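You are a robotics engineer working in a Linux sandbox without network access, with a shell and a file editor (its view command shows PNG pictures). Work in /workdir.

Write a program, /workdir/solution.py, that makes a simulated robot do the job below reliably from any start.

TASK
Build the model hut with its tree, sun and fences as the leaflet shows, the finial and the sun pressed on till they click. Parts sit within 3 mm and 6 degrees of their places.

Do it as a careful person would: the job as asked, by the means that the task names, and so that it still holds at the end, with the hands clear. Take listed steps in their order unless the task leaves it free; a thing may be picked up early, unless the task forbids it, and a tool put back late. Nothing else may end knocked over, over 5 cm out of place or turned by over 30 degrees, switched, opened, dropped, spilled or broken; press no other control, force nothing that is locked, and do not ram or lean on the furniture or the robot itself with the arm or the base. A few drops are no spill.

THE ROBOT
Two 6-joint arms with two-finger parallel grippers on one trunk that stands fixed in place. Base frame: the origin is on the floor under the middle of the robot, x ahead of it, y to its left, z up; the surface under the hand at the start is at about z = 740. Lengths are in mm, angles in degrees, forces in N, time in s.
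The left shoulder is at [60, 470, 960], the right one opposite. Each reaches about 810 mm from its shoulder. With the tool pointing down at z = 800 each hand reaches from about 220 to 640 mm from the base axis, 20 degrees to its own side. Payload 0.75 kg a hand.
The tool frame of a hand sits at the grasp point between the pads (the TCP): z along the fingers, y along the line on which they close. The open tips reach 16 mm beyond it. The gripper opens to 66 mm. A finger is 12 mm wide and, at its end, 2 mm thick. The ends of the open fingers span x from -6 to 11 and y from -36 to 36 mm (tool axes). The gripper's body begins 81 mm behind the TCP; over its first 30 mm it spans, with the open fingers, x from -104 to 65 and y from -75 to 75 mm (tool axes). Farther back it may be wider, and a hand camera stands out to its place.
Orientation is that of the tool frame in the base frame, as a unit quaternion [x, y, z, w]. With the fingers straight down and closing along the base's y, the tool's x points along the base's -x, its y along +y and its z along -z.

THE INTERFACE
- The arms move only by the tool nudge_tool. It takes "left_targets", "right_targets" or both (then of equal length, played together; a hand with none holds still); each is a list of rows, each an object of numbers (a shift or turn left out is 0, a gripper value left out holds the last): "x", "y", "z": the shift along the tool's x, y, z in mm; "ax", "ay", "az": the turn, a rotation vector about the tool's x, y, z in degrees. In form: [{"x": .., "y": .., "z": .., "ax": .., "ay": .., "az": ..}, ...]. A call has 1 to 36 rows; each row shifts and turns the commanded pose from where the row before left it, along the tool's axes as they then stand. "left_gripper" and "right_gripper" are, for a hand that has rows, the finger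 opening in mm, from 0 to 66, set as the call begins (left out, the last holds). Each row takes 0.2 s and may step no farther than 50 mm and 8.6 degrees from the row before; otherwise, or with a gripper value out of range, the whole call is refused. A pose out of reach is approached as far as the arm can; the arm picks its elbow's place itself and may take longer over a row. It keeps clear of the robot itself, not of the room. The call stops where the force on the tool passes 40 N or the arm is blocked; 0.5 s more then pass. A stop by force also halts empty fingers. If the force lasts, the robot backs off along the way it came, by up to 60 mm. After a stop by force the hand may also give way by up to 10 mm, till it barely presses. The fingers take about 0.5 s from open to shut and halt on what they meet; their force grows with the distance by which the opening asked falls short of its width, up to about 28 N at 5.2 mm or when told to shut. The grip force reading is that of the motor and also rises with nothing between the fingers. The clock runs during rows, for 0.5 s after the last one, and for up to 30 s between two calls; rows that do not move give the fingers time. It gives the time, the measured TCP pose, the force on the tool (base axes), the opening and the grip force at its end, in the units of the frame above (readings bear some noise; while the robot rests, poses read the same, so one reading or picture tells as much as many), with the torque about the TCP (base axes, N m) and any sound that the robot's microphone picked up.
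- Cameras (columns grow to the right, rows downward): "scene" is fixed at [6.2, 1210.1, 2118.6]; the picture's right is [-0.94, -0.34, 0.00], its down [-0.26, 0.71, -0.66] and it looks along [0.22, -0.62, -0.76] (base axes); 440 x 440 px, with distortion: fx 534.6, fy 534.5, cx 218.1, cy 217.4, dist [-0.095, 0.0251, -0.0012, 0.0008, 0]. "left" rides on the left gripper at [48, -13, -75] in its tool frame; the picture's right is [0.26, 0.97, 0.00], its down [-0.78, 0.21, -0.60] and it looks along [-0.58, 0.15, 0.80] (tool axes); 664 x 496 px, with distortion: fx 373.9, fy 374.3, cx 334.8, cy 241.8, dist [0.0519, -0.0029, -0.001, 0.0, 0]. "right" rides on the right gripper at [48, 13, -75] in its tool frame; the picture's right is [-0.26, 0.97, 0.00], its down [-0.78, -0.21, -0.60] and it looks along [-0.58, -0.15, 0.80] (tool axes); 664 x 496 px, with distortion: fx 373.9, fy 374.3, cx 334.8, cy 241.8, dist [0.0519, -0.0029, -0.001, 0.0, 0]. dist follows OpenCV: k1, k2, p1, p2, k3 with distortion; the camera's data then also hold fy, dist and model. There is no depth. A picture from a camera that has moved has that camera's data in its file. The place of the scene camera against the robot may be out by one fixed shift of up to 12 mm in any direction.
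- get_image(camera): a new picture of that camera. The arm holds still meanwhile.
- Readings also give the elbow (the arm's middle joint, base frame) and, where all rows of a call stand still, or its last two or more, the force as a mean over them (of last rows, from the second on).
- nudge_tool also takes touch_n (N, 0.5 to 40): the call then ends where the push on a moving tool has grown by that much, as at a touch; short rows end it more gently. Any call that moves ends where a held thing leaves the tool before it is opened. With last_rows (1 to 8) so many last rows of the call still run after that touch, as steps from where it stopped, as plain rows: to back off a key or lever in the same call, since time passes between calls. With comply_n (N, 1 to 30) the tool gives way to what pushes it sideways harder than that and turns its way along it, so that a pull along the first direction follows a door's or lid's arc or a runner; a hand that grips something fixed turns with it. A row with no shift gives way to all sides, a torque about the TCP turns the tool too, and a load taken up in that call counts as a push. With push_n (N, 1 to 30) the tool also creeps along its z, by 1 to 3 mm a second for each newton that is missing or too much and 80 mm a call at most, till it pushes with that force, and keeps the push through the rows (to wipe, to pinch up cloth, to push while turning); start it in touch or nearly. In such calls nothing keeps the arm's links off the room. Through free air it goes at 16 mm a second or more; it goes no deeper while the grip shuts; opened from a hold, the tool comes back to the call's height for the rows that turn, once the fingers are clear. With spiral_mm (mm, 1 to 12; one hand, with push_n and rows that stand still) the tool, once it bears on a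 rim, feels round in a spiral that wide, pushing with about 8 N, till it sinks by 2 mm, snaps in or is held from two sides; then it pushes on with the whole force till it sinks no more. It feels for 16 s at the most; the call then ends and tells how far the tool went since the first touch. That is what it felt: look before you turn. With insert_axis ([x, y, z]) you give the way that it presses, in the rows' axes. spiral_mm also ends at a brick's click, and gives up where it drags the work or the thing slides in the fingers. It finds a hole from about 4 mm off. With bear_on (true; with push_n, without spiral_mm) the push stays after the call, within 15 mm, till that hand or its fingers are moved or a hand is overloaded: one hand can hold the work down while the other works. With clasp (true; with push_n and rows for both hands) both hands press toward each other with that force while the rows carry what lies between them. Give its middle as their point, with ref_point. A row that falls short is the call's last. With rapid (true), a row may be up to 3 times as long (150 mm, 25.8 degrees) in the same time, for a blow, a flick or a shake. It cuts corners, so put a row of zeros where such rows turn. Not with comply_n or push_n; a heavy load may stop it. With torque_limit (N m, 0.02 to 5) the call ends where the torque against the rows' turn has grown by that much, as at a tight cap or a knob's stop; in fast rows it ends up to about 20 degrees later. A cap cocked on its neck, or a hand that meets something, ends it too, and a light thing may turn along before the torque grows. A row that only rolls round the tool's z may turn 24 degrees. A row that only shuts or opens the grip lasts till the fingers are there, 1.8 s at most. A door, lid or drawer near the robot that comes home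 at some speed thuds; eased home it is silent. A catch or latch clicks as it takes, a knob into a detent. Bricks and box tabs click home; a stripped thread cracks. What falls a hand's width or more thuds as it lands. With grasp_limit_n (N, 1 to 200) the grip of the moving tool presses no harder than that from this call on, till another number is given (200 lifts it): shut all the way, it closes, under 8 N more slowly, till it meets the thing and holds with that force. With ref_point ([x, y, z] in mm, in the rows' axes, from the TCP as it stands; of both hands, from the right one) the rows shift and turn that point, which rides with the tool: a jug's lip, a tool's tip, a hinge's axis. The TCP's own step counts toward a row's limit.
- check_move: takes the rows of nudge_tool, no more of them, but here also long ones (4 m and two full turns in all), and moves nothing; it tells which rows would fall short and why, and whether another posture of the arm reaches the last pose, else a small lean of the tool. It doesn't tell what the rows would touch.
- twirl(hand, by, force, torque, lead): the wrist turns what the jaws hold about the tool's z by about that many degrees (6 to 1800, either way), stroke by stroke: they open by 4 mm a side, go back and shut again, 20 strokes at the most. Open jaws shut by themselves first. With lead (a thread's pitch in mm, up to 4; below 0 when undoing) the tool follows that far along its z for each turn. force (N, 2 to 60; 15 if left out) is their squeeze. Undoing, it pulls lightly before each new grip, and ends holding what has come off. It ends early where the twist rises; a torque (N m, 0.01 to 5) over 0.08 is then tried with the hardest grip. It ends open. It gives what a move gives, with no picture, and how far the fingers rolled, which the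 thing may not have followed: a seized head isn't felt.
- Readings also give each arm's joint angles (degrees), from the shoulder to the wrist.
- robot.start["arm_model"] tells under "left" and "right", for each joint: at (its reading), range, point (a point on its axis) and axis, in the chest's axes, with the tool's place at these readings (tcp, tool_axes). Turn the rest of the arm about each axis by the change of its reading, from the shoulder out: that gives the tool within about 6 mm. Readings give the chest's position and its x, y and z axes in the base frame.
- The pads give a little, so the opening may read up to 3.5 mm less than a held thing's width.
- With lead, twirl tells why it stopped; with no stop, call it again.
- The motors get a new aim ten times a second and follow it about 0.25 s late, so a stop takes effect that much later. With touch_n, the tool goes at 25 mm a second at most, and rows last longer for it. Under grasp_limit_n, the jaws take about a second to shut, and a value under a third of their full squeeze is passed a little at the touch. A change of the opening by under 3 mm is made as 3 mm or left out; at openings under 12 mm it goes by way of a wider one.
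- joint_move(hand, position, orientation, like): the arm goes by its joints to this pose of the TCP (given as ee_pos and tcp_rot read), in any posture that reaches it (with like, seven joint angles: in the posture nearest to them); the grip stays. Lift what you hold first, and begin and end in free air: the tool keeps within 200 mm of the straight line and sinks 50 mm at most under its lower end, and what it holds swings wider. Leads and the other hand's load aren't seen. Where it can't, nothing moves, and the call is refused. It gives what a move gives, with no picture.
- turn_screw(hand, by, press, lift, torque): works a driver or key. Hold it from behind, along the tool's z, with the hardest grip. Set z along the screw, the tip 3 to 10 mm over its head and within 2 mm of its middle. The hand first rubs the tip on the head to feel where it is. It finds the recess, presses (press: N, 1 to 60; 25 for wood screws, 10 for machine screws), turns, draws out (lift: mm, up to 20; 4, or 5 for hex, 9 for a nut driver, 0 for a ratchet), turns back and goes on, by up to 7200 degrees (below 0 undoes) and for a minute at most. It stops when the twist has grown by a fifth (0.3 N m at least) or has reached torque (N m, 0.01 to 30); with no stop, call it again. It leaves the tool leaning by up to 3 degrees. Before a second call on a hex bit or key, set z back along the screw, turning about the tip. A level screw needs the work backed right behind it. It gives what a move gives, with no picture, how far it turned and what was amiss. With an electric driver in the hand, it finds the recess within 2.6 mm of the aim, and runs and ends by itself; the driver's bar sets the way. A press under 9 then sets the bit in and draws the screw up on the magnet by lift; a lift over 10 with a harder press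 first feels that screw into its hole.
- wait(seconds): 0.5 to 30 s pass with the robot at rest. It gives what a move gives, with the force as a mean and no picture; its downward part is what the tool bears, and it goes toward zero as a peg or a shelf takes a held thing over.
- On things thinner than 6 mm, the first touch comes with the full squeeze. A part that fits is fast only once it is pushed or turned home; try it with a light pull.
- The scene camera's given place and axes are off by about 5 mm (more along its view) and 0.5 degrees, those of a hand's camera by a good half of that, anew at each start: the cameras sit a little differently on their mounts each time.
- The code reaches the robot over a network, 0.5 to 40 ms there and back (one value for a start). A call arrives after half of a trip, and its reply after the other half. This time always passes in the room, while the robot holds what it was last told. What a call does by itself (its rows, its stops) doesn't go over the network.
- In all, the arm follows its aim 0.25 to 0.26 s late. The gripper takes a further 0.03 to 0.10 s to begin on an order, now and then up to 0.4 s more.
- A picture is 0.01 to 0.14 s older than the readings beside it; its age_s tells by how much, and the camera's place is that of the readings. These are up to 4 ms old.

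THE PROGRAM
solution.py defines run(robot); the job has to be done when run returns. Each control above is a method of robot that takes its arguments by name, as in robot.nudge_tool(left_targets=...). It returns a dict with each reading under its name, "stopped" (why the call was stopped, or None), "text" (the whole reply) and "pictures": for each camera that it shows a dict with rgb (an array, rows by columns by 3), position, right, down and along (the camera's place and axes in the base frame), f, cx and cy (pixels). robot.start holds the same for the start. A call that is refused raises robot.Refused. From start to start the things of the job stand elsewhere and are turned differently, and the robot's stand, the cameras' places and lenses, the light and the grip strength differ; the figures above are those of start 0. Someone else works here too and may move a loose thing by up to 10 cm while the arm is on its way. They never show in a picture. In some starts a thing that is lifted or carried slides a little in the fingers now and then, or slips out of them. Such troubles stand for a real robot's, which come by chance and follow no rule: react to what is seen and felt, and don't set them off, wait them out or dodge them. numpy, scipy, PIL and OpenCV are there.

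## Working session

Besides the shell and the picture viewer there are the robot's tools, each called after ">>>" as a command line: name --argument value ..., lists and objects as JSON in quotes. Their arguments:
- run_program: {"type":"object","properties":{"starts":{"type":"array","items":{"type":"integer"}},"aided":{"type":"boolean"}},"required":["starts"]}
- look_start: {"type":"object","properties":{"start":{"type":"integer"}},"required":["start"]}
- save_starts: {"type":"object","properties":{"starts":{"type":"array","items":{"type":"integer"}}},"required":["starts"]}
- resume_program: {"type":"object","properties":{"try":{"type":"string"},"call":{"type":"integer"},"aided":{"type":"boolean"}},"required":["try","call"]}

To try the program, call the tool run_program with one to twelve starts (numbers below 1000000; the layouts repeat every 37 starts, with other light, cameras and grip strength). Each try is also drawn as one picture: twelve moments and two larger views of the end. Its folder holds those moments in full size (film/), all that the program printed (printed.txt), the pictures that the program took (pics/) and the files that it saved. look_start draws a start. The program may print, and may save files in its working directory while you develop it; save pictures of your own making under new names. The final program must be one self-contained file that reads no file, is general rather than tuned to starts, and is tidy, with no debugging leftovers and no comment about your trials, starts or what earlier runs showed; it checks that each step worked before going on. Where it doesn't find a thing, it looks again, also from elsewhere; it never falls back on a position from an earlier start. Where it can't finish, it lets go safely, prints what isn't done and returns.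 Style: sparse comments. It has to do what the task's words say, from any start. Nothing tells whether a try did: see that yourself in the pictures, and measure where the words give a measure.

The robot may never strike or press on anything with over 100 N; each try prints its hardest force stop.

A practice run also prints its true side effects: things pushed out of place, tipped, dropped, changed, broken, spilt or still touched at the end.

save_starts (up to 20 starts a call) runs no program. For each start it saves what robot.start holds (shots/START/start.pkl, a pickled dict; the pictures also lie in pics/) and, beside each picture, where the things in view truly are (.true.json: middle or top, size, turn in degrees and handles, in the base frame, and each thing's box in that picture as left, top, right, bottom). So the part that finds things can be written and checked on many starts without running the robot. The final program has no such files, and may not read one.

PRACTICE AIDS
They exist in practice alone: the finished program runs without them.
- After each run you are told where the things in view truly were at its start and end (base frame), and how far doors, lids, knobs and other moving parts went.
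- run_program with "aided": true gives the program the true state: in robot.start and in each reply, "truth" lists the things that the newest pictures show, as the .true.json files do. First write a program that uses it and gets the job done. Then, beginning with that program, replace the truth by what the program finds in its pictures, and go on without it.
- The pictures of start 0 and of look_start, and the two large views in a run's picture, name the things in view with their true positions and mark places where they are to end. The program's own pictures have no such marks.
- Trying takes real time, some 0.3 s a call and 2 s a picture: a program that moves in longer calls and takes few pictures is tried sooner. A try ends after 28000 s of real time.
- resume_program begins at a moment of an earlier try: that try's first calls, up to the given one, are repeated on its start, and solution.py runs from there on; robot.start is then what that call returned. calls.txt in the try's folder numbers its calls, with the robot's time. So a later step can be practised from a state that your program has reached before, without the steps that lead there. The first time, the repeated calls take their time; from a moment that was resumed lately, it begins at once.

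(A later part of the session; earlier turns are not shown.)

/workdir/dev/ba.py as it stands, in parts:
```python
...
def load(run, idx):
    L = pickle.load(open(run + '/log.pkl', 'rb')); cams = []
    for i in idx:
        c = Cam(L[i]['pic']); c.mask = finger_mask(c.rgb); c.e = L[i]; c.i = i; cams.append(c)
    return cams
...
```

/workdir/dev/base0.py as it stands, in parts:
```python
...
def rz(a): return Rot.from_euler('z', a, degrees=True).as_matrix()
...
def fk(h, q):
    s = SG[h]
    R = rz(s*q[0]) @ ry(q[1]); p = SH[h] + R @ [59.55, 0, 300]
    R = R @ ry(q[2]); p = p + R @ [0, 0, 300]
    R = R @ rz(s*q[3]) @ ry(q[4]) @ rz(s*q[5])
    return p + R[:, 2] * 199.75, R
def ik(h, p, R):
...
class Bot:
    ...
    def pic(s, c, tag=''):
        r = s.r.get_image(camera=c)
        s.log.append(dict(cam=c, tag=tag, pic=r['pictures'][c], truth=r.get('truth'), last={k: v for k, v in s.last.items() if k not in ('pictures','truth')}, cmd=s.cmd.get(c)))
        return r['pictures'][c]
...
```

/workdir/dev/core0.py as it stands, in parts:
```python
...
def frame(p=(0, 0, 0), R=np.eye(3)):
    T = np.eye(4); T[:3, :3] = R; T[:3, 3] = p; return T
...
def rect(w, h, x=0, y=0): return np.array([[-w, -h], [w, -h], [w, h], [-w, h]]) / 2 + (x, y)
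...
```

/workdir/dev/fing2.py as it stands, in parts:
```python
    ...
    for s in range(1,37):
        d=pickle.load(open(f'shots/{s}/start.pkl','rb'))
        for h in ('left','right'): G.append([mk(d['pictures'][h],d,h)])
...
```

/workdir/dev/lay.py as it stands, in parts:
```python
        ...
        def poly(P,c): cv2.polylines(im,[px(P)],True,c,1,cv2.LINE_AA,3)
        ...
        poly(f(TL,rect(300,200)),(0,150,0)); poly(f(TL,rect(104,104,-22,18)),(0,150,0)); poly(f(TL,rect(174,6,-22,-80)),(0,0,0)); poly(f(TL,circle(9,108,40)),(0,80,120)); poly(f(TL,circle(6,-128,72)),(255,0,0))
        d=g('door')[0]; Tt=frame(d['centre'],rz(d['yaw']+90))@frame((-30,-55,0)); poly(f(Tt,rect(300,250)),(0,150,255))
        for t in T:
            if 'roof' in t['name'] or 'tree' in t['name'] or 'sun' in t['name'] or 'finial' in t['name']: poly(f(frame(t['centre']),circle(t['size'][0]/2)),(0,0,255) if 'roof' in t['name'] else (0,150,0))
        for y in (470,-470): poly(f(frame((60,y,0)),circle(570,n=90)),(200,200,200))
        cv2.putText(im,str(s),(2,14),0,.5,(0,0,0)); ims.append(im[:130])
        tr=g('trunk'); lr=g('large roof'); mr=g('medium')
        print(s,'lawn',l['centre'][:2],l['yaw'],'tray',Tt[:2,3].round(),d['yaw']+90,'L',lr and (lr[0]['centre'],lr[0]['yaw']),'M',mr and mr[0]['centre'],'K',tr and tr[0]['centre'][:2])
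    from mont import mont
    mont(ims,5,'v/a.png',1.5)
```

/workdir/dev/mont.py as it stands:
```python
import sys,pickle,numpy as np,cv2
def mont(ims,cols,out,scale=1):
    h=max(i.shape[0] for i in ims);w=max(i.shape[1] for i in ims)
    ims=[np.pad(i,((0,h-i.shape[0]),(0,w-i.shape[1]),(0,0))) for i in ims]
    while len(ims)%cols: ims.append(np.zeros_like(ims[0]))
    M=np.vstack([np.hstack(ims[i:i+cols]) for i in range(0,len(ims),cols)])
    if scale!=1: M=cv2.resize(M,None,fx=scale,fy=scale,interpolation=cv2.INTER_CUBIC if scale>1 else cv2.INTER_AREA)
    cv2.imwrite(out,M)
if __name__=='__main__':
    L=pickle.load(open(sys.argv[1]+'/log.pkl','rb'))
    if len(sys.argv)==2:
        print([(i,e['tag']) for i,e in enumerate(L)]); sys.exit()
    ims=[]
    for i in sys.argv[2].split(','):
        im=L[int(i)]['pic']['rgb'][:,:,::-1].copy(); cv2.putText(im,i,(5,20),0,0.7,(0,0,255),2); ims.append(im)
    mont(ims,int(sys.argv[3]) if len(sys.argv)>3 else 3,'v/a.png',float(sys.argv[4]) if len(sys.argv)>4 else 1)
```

```bash
cd /workdir; python3 - <<'E'
import re
s=open('dev/lay.py').read()
s=s.replace("d=g('door')[0]; Tt=frame(d['centre'],rz(d['yaw']+90))@frame((-30,-55,0));","d=(g('door') or g('window'))[0]; Tt=frame(d['centre'],rz(d['yaw']+90))@frame((-30,-55 if 'door' in d['name'] else 55,0));")
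s=s.replace("        print(s,'lawn'","        if s>15: print(s,'lawn'")
s=s.replace("        for y in (470","""        lr=g('large roof'); mr=g('medium')
        if lr: poly(f(frame(lr[0]['centre'],rz(lr[0]['yaw']+90))@frame((-74.6,-46.6,0)),rect(300,250)),(0,150,255))
        for y in (470""")
open('dev/lay.py','w').write(s)
E
python3 dev/lay.py
```

```text
16 lawn [463.0, -2.0] 162.0 tray [452. 350.] 3.0 L ([534.0, -249.0, 772.0], -90.0) M [380.0, -241.0, 776.0] K [452.0, -395.0]
17 lawn [478.0, 56.0] -85.0 tray [449. 442.] 5.0 L ([534.0, -199.0, 772.0], -90.0) M [380.0, -191.0, 776.0] K [452.0, -345.0]
18 lawn [448.0, 74.0] -167.0 tray [456. 406.] 7.0 L ([530.0, -184.0, 772.0], -97.0) M [378.0, -159.0, 776.0] K [432.0, -320.0]
19 lawn [465.0, -17.0] -6.0 tray [461. 382.] -2.0 L ([534.0, -249.0, 772.0], -90.0) M [380.0, -241.0, 776.0] K [452.0, -395.0]
20 lawn [489.0, 28.0] -93.0 tray [458. 363.] 2.0 L ([551.0, -263.0, 772.0], -97.0) M [399.0, -236.0, 776.0] K [452.0, -398.0]
21 lawn [458.0, 103.0] 10.0 tray [450. 408.] -1.0 L ([543.0, -136.0, 772.0], -91.0) M [389.0, -126.0, 776.0] K [459.0, -281.0]
22 lawn [496.0, 139.0] -97.0 tray [460. 445.] 0.0 L ([547.0, -136.0, 772.0], -92.0) M [393.0, -123.0, 776.0] K [460.0, -279.0]
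23 lawn [399.0, 65.0] -92.0 tray [410. 385.] -7.0 L ([496.0, -185.0, 772.0], -88.0) M [342.0, -183.0, 776.0] K [420.0, -334.0]
24 lawn [509.0, 74.0] -148.0 tray [497. 416.] -5.0 L ([594.0, -189.0, 772.0], -90.0) M [440.0, -182.0, 776.0] K [512.0, -335.0]
25 lawn [450.0, 51.0] 160.0 tray [454. 357.] -3.0 L ([536.0, -248.0, 772.0], -92.0) M [382.0, -235.0, 776.0] K [449.0, -391.0]
26 lawn [463.0, 160.0] -12.0 tray [442. 537.] 2.0 L ([536.0, -76.0, 772.0], -91.0) M [383.0, -66.0, 776.0] K [453.0, -221.0]
27 lawn [451.0, 94.0] 6.0 tray [446. 438.] -4.0 L ([542.0, -158.0, 772.0], -92.0) M [388.0, -145.0, 776.0] K [455.0, -301.0]
28 lawn [521.0, 129.0] -91.0 tray [459. 496.] 1.0 L ([534.0, -130.0, 772.0], -93.0) M [381.0, -115.0, 776.0] K [446.0, -272.0]
29 lawn [459.0, 95.0] -163.0 tray [461. 449.] -7.0 L ([530.0, -154.0, 772.0], -88.0) M [376.0, -151.0, 776.0] K [454.0, -302.0]
30 lawn [449.0, 128.0] 78.0 tray [399. 467.] 1.0 L ([492.0, -157.0, 772.0], -91.0) M [338.0, -146.0, 776.0] K [407.0, -301.0]
31 lawn [452.0, 33.0] -173.0 tray [451. 372.] -2.0 L ([538.0, -188.0, 772.0], -89.0) M [384.0, -183.0, 776.0] K [459.0, -335.0]
32 lawn [438.0, -41.0] -83.0 tray [452. 289.] 7.0 L ([534.0, -299.0, 772.0], -90.0) M [380.0, -291.0, 776.0] K [452.0, -445.0]
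33 lawn [473.0, 4.0] -92.0 tray [453. 371.] 5.0 L ([534.0, -249.0, 772.0], -90.0) M [380.0, -241.0, 776.0] K [452.0, -395.0]
34 lawn [479.0, 136.0] -92.0 tray [401. 492.] -1.0 L ([488.0, -123.0, 772.0], -89.0) M [333.0, -117.0, 776.0] K [408.0, -270.0]
35 lawn [519.0, 162.0] -94.0 tray [456. 511.] 3.0 L ([537.0, -111.0, 772.0], -95.0) M [384.0, -90.0, 776.0] K [444.0, -250.0]
36 lawn [451.0, -69.0] -83.0 tray [438. 273.] 0.0 L ([535.0, -335.0, 772.0], -90.0) M [381.0, -328.0, 776.0] K [453.0, -482.0]
```

View /workdir/v/a.png

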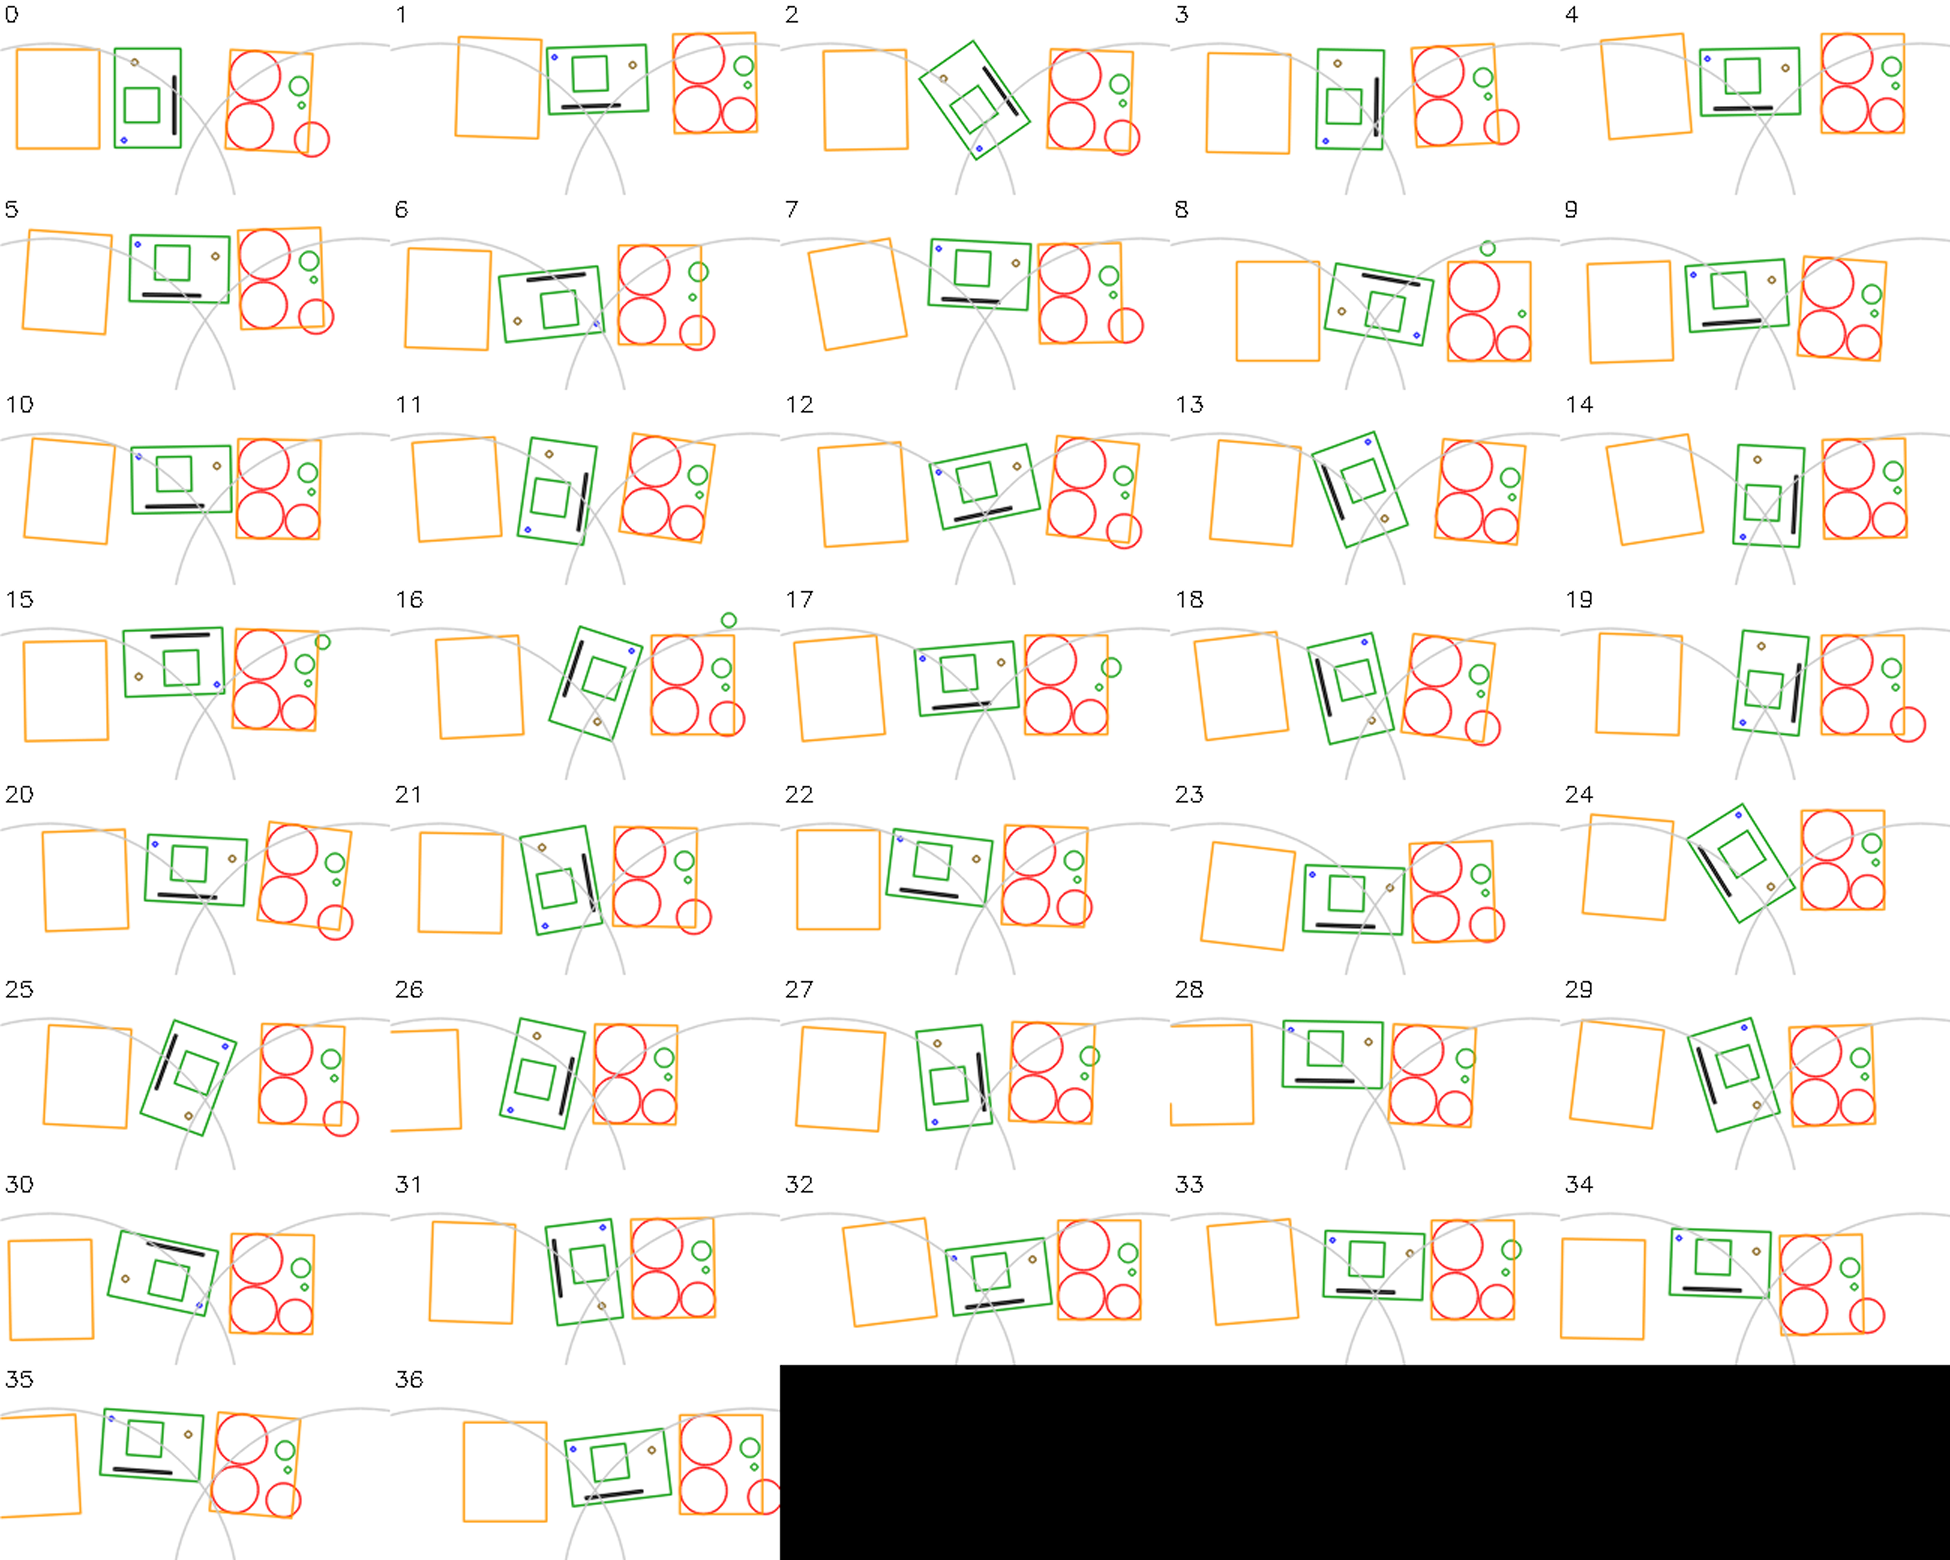

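```bash
cd /workdir; python3 dev/mont.py runs/005_start0; python3 dev/mont.py runs/005_start0 11,20,24,28,41,50 3
```

```text
[(0, 'grip'), (1, 'grip'), (2, 'grip'), (3, 'grip'), (4, 'grip'), (5, 'grip'), (6, 'grip'), (7, 'grip'), (8, 'grip'), (9, 'lawn'), (10, 'lawn'), (11, 'lawn'), (12, 'lawn'), (13, 'lawn'), (14, 'lawnclose'), (15, 'lawnclose'), (16, 'lawnclose'), (17, 'post'), (18, 'post'), (19, 'post'), (20, 'post'), (21, 'post'), (22, 'tray'), (23, 'tray'), (24, 'tray'), (25, 'fence'), (26, 'wall'), (27, 'wall'), (28, 'pole'), (29, 'grip'), (30, 'grip'), (31, 'grip'), (32, 'grip'), (33, 'grip'), (34, 'grip'), (35, 'grip'), (36, 'grip'), (37, 'grip'), (38, 'rtray'), (39, 'rtray'), (40, 'rtray'), (41, 'rtray'), (42, 'large'), (43, 'large'), (44, 'medium'), (45, 'medium'), (46, 'small'), (47, 'small'), (48, 'trunk'), (49, 'trunk'), (50, 'crown'), (51, 'crown'), (52, 'finial'), (53, 'finial')]
```

View /workdir/v/a.png

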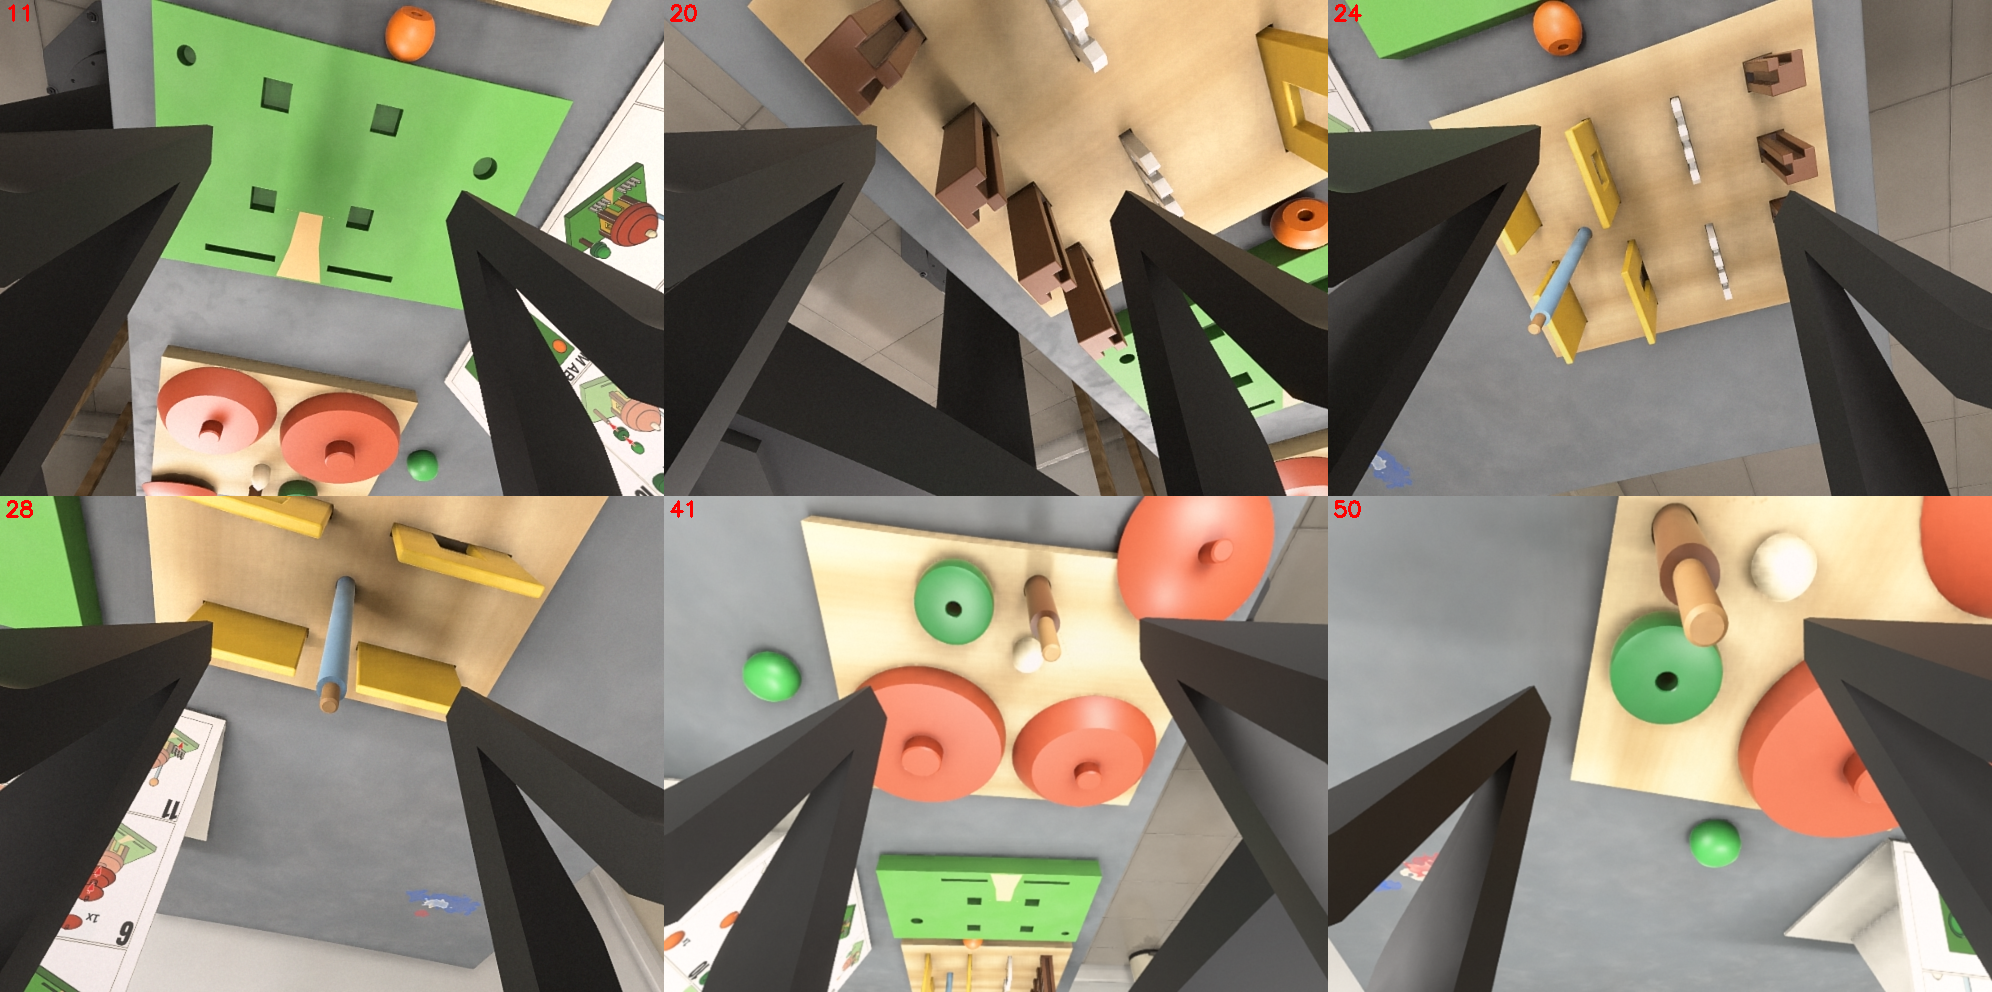

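```bash
cd /workdir; python3 - <<'E'
import sys,pickle; sys.path.insert(0,'dev')
from mont import *
ims=[]
for s in range(1,37):
    d=pickle.load(open(f'shots/{s}/start.pkl','rb'))
    im=d['pictures']['left']['rgb'][:,:,::-1].copy(); cv2.putText(im,str(s),(5,40),0,1.4,(0,0,255),3); ims.append(im)
mont(ims,6,'v/a.png',0.5)
E
```

```text
(no output)
```

View /workdir/v/a.png

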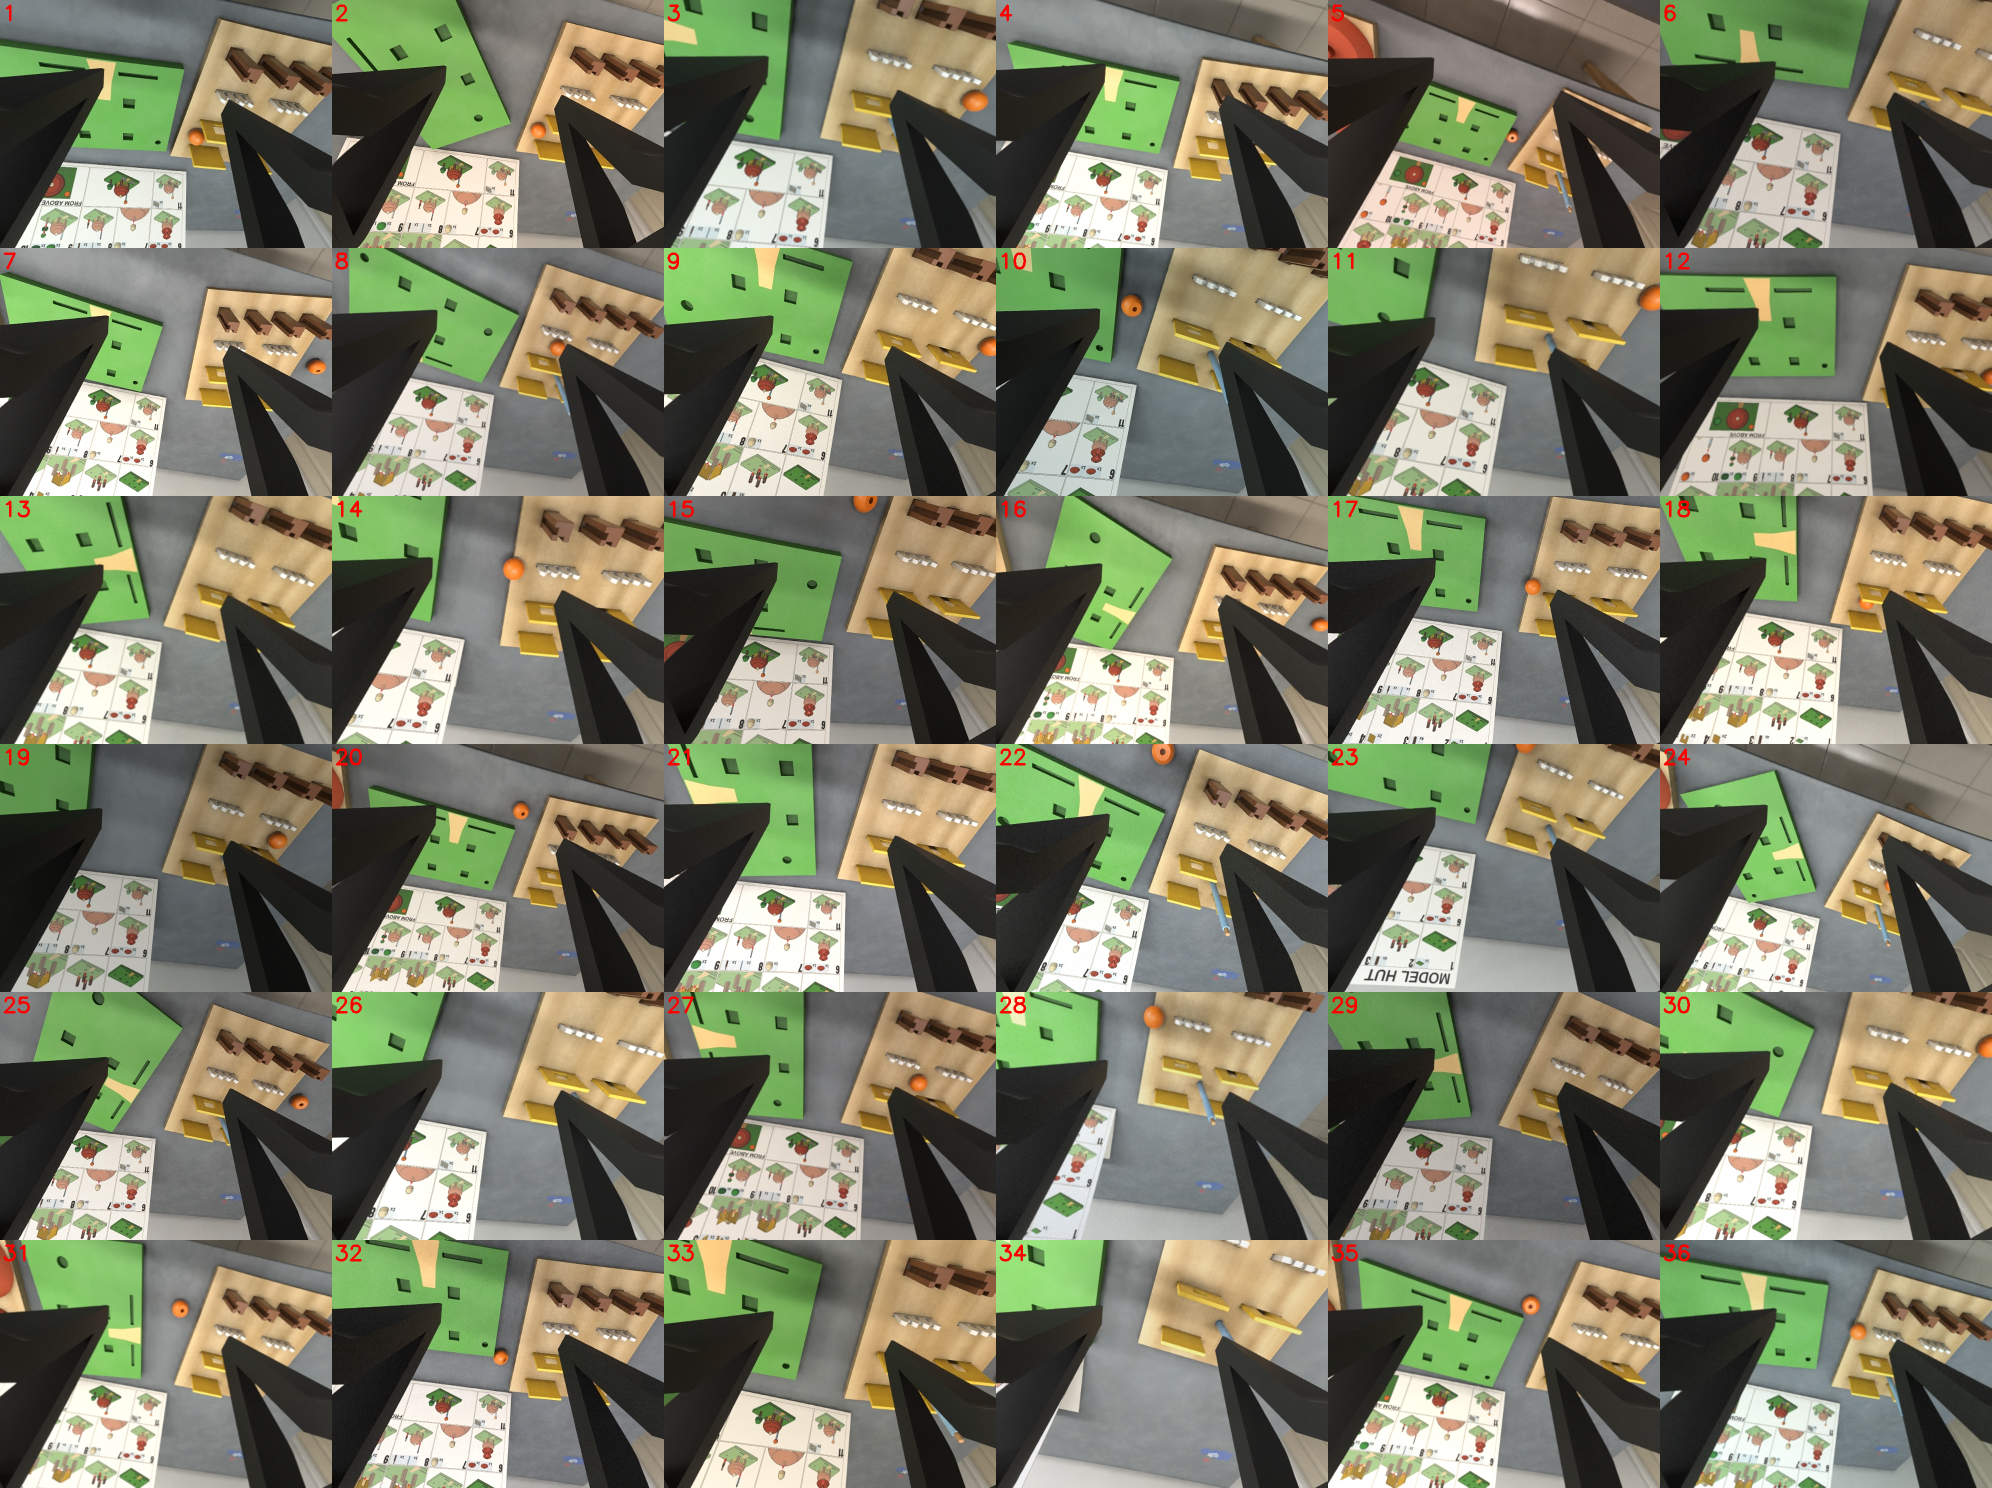

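```bash
cd /workdir; cat > dev/fric3.py <<'E'
import sys,pickle; sys.path.insert(0,'dev')
from base0 import *
rec=pickle.load(open('runs/006_start0/rec.pkl','rb'))
def jac(q):
    p,R=fk('left',q); J=[]
    for k in range(6):
        p2,R2=fk('left',q+np.eye(6)[k]*1e-3); J.append(np.r_[(p2-p)/1000,Rot.from_matrix(R2@R.T).as_rotvec()]/np.radians(1e-3))
    return np.array(J).T
A=[];B=[]
for tag,q,r in rec:
    qm=ik('left',np.array(r['left_ee_pos']),Rot.from_quat(r['left_tcp_rot']).as_matrix())
    tau=jac(qm).T@np.r_[r['left_force'],r['left_torque']]; A.append(qm-q); B.append(tau)
A=np.array(A);B=np.array(B)
for a,b in list(zip(A,B))[5:45:2]: print(a,b)
for sl in (slice(0,55),slice(55,None)):
  for j in range(6):
    c=np.polyfit(np.radians(A[sl,j]),B[sl,j],1); print(j,c,np.corrcoef(A[sl,j],B[sl,j])[0,1], np.percentile(B[sl,j],[10,90]))
L=pickle.load(open('runs/006_start0/log.pkl','rb')); print(L[7]['pic']['right'].tolist())
e=L[9]; qm=ik('left',np.array(e['last']['left_ee_pos']),Rot.from_quat(e['last']['left_tcp_rot']).as_matrix()); print(qm-ik('left',*e['cmd']), jac(qm).T@np.r_[e['last']['left_force'],e['last']['left_torque']],e['last']['left_force'])
E
python3 dev/fric3.py
```

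```text
[-0.14 -0.34 -0.14 -0.19  0.17 -0.09] [ 0.01  0.05  1.31 -0.08  0.95 -0.02]
[-0.14 -0.51  0.26 -0.37 -0.14  0.13] [ 0.38  0.84  2.81  0.06  1.55 -0.04]
[-0.21 -0.44  0.26 -0.43  0.04 -0.13] [ 0.25  1.08  3.29  0.02  1.77 -0.02]
[-0.09 -0.44  0.24 -0.56  0.1   0.05] [-0.    0.87  2.65 -0.1   1.42 -0.04]
[-0.17 -0.27  0.08 -0.26  0.22 -0.08] [ 0.13  0.97  3.42 -0.07  1.95 -0.02]
[-0.16 -0.44  0.29 -0.41 -0.02 -0.24] [-0.15  0.38  2.42 -0.16  1.64 -0.05]
[-0.01 -0.15  0.02 -0.26  0.16 -0.03] [-0.04  0.67  2.63 -0.13  1.48 -0.03]
[ 0.17  0.43 -0.5  -0.19  0.57  0.18] [-0.04  0.19  0.01  0.02  0.02  0.01]
[ 0.17  0.93 -0.61  0.06  0.48  0.3 ] [ 0.15 -0.75 -2.41  0.16 -1.35  0.06]
[ 0.24  1.34 -0.5  -0.04  0.36  0.14] [ 0.09 -0.02 -2.17  0.12 -1.53  0.05]
[ 0.08  1.84 -0.69  0.25  0.46  0.19] [-0.11 -0.44 -3.07  0.05 -1.9   0.06]
[ 0.23  1.99 -0.81 -0.04  0.66  0.29] [ 0.18  0.49 -1.95  0.12 -1.64  0.05]
[ 0.17  1.62 -0.57 -0.25  0.49  0.31] [ 0.09 -0.31 -3.35 -0.02 -2.13  0.02]
[ 0.18  1.86 -0.76 -0.31  0.58  0.18] [ 0.13 -0.12 -3.01  0.1  -1.98  0.  ]
[ 0.24  2.05 -1.01 -0.2   0.85  0.31] [-0.3   0.54 -2.12 -0.08 -1.85  0.08]
[ 0.07  1.71 -0.4   0.06  0.14  0.26] [ 0.03  0.73 -1.68  0.03 -1.56  0.02]
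[ 0.11  1.54 -0.37 -0.25  0.26  0.16] [ 0.36 -0.26 -2.8   0.17 -1.78  0.01]
[-0.01  1.19 -0.05 -0.16  0.02 -0.09] [-0.1   0.77 -0.6  -0.11 -0.74  0.01]
[-0.04  0.68  0.26 -0.43 -0.06  0.23] [-0.12  1.4   1.4  -0.08  0.23 -0.03]
[-0.19  0.17  0.46 -0.46 -0.12 -0.02] [ 0.05  0.78  1.58 -0.03  0.84 -0.01]
0 [20.61 -0.03] 0.2418372472166578 [-0.35  0.27]
1 [-9.32  0.29] -0.20700759083935297 [-0.96  1.13]
2 [301.11   0.82] 0.8986697460937384 [-3.07  3.26]
3 [26.1  0.1] 0.6287279065242584 [-0.19  0.12]
4 [-254.58    0.92] -0.770811461645008 [-1.97  1.83]
5 [ 7.56 -0.01] 0.7536698678496578 [-0.04  0.05]
0 [150.41  -0.08] 0.7129961690946857 [-0.7   0.78]
1 [-9.46  0.32] -0.1675554041018305 [-1.23  1.42]
2 [251.4   1.5] 0.752493394620743 [-3.25  3.64]
3 [3.72 0.03] 0.15853598045772957 [-0.12  0.1 ]
4 [-154.2     1.13] -0.44206406671990595 [-2.37  2.29]
5 [ 3.94 -0.02] 0.4617708472708897 [-0.06  0.04]
[-0.2796, 0.9573, 0.0741]
[-2.62 -1.06  0.5  -2.04  0.04 -0.33] [-7.23 -2.86  1.65 -2.45  2.36 -0.04] [-0.5, 18.5, 9.8]
```

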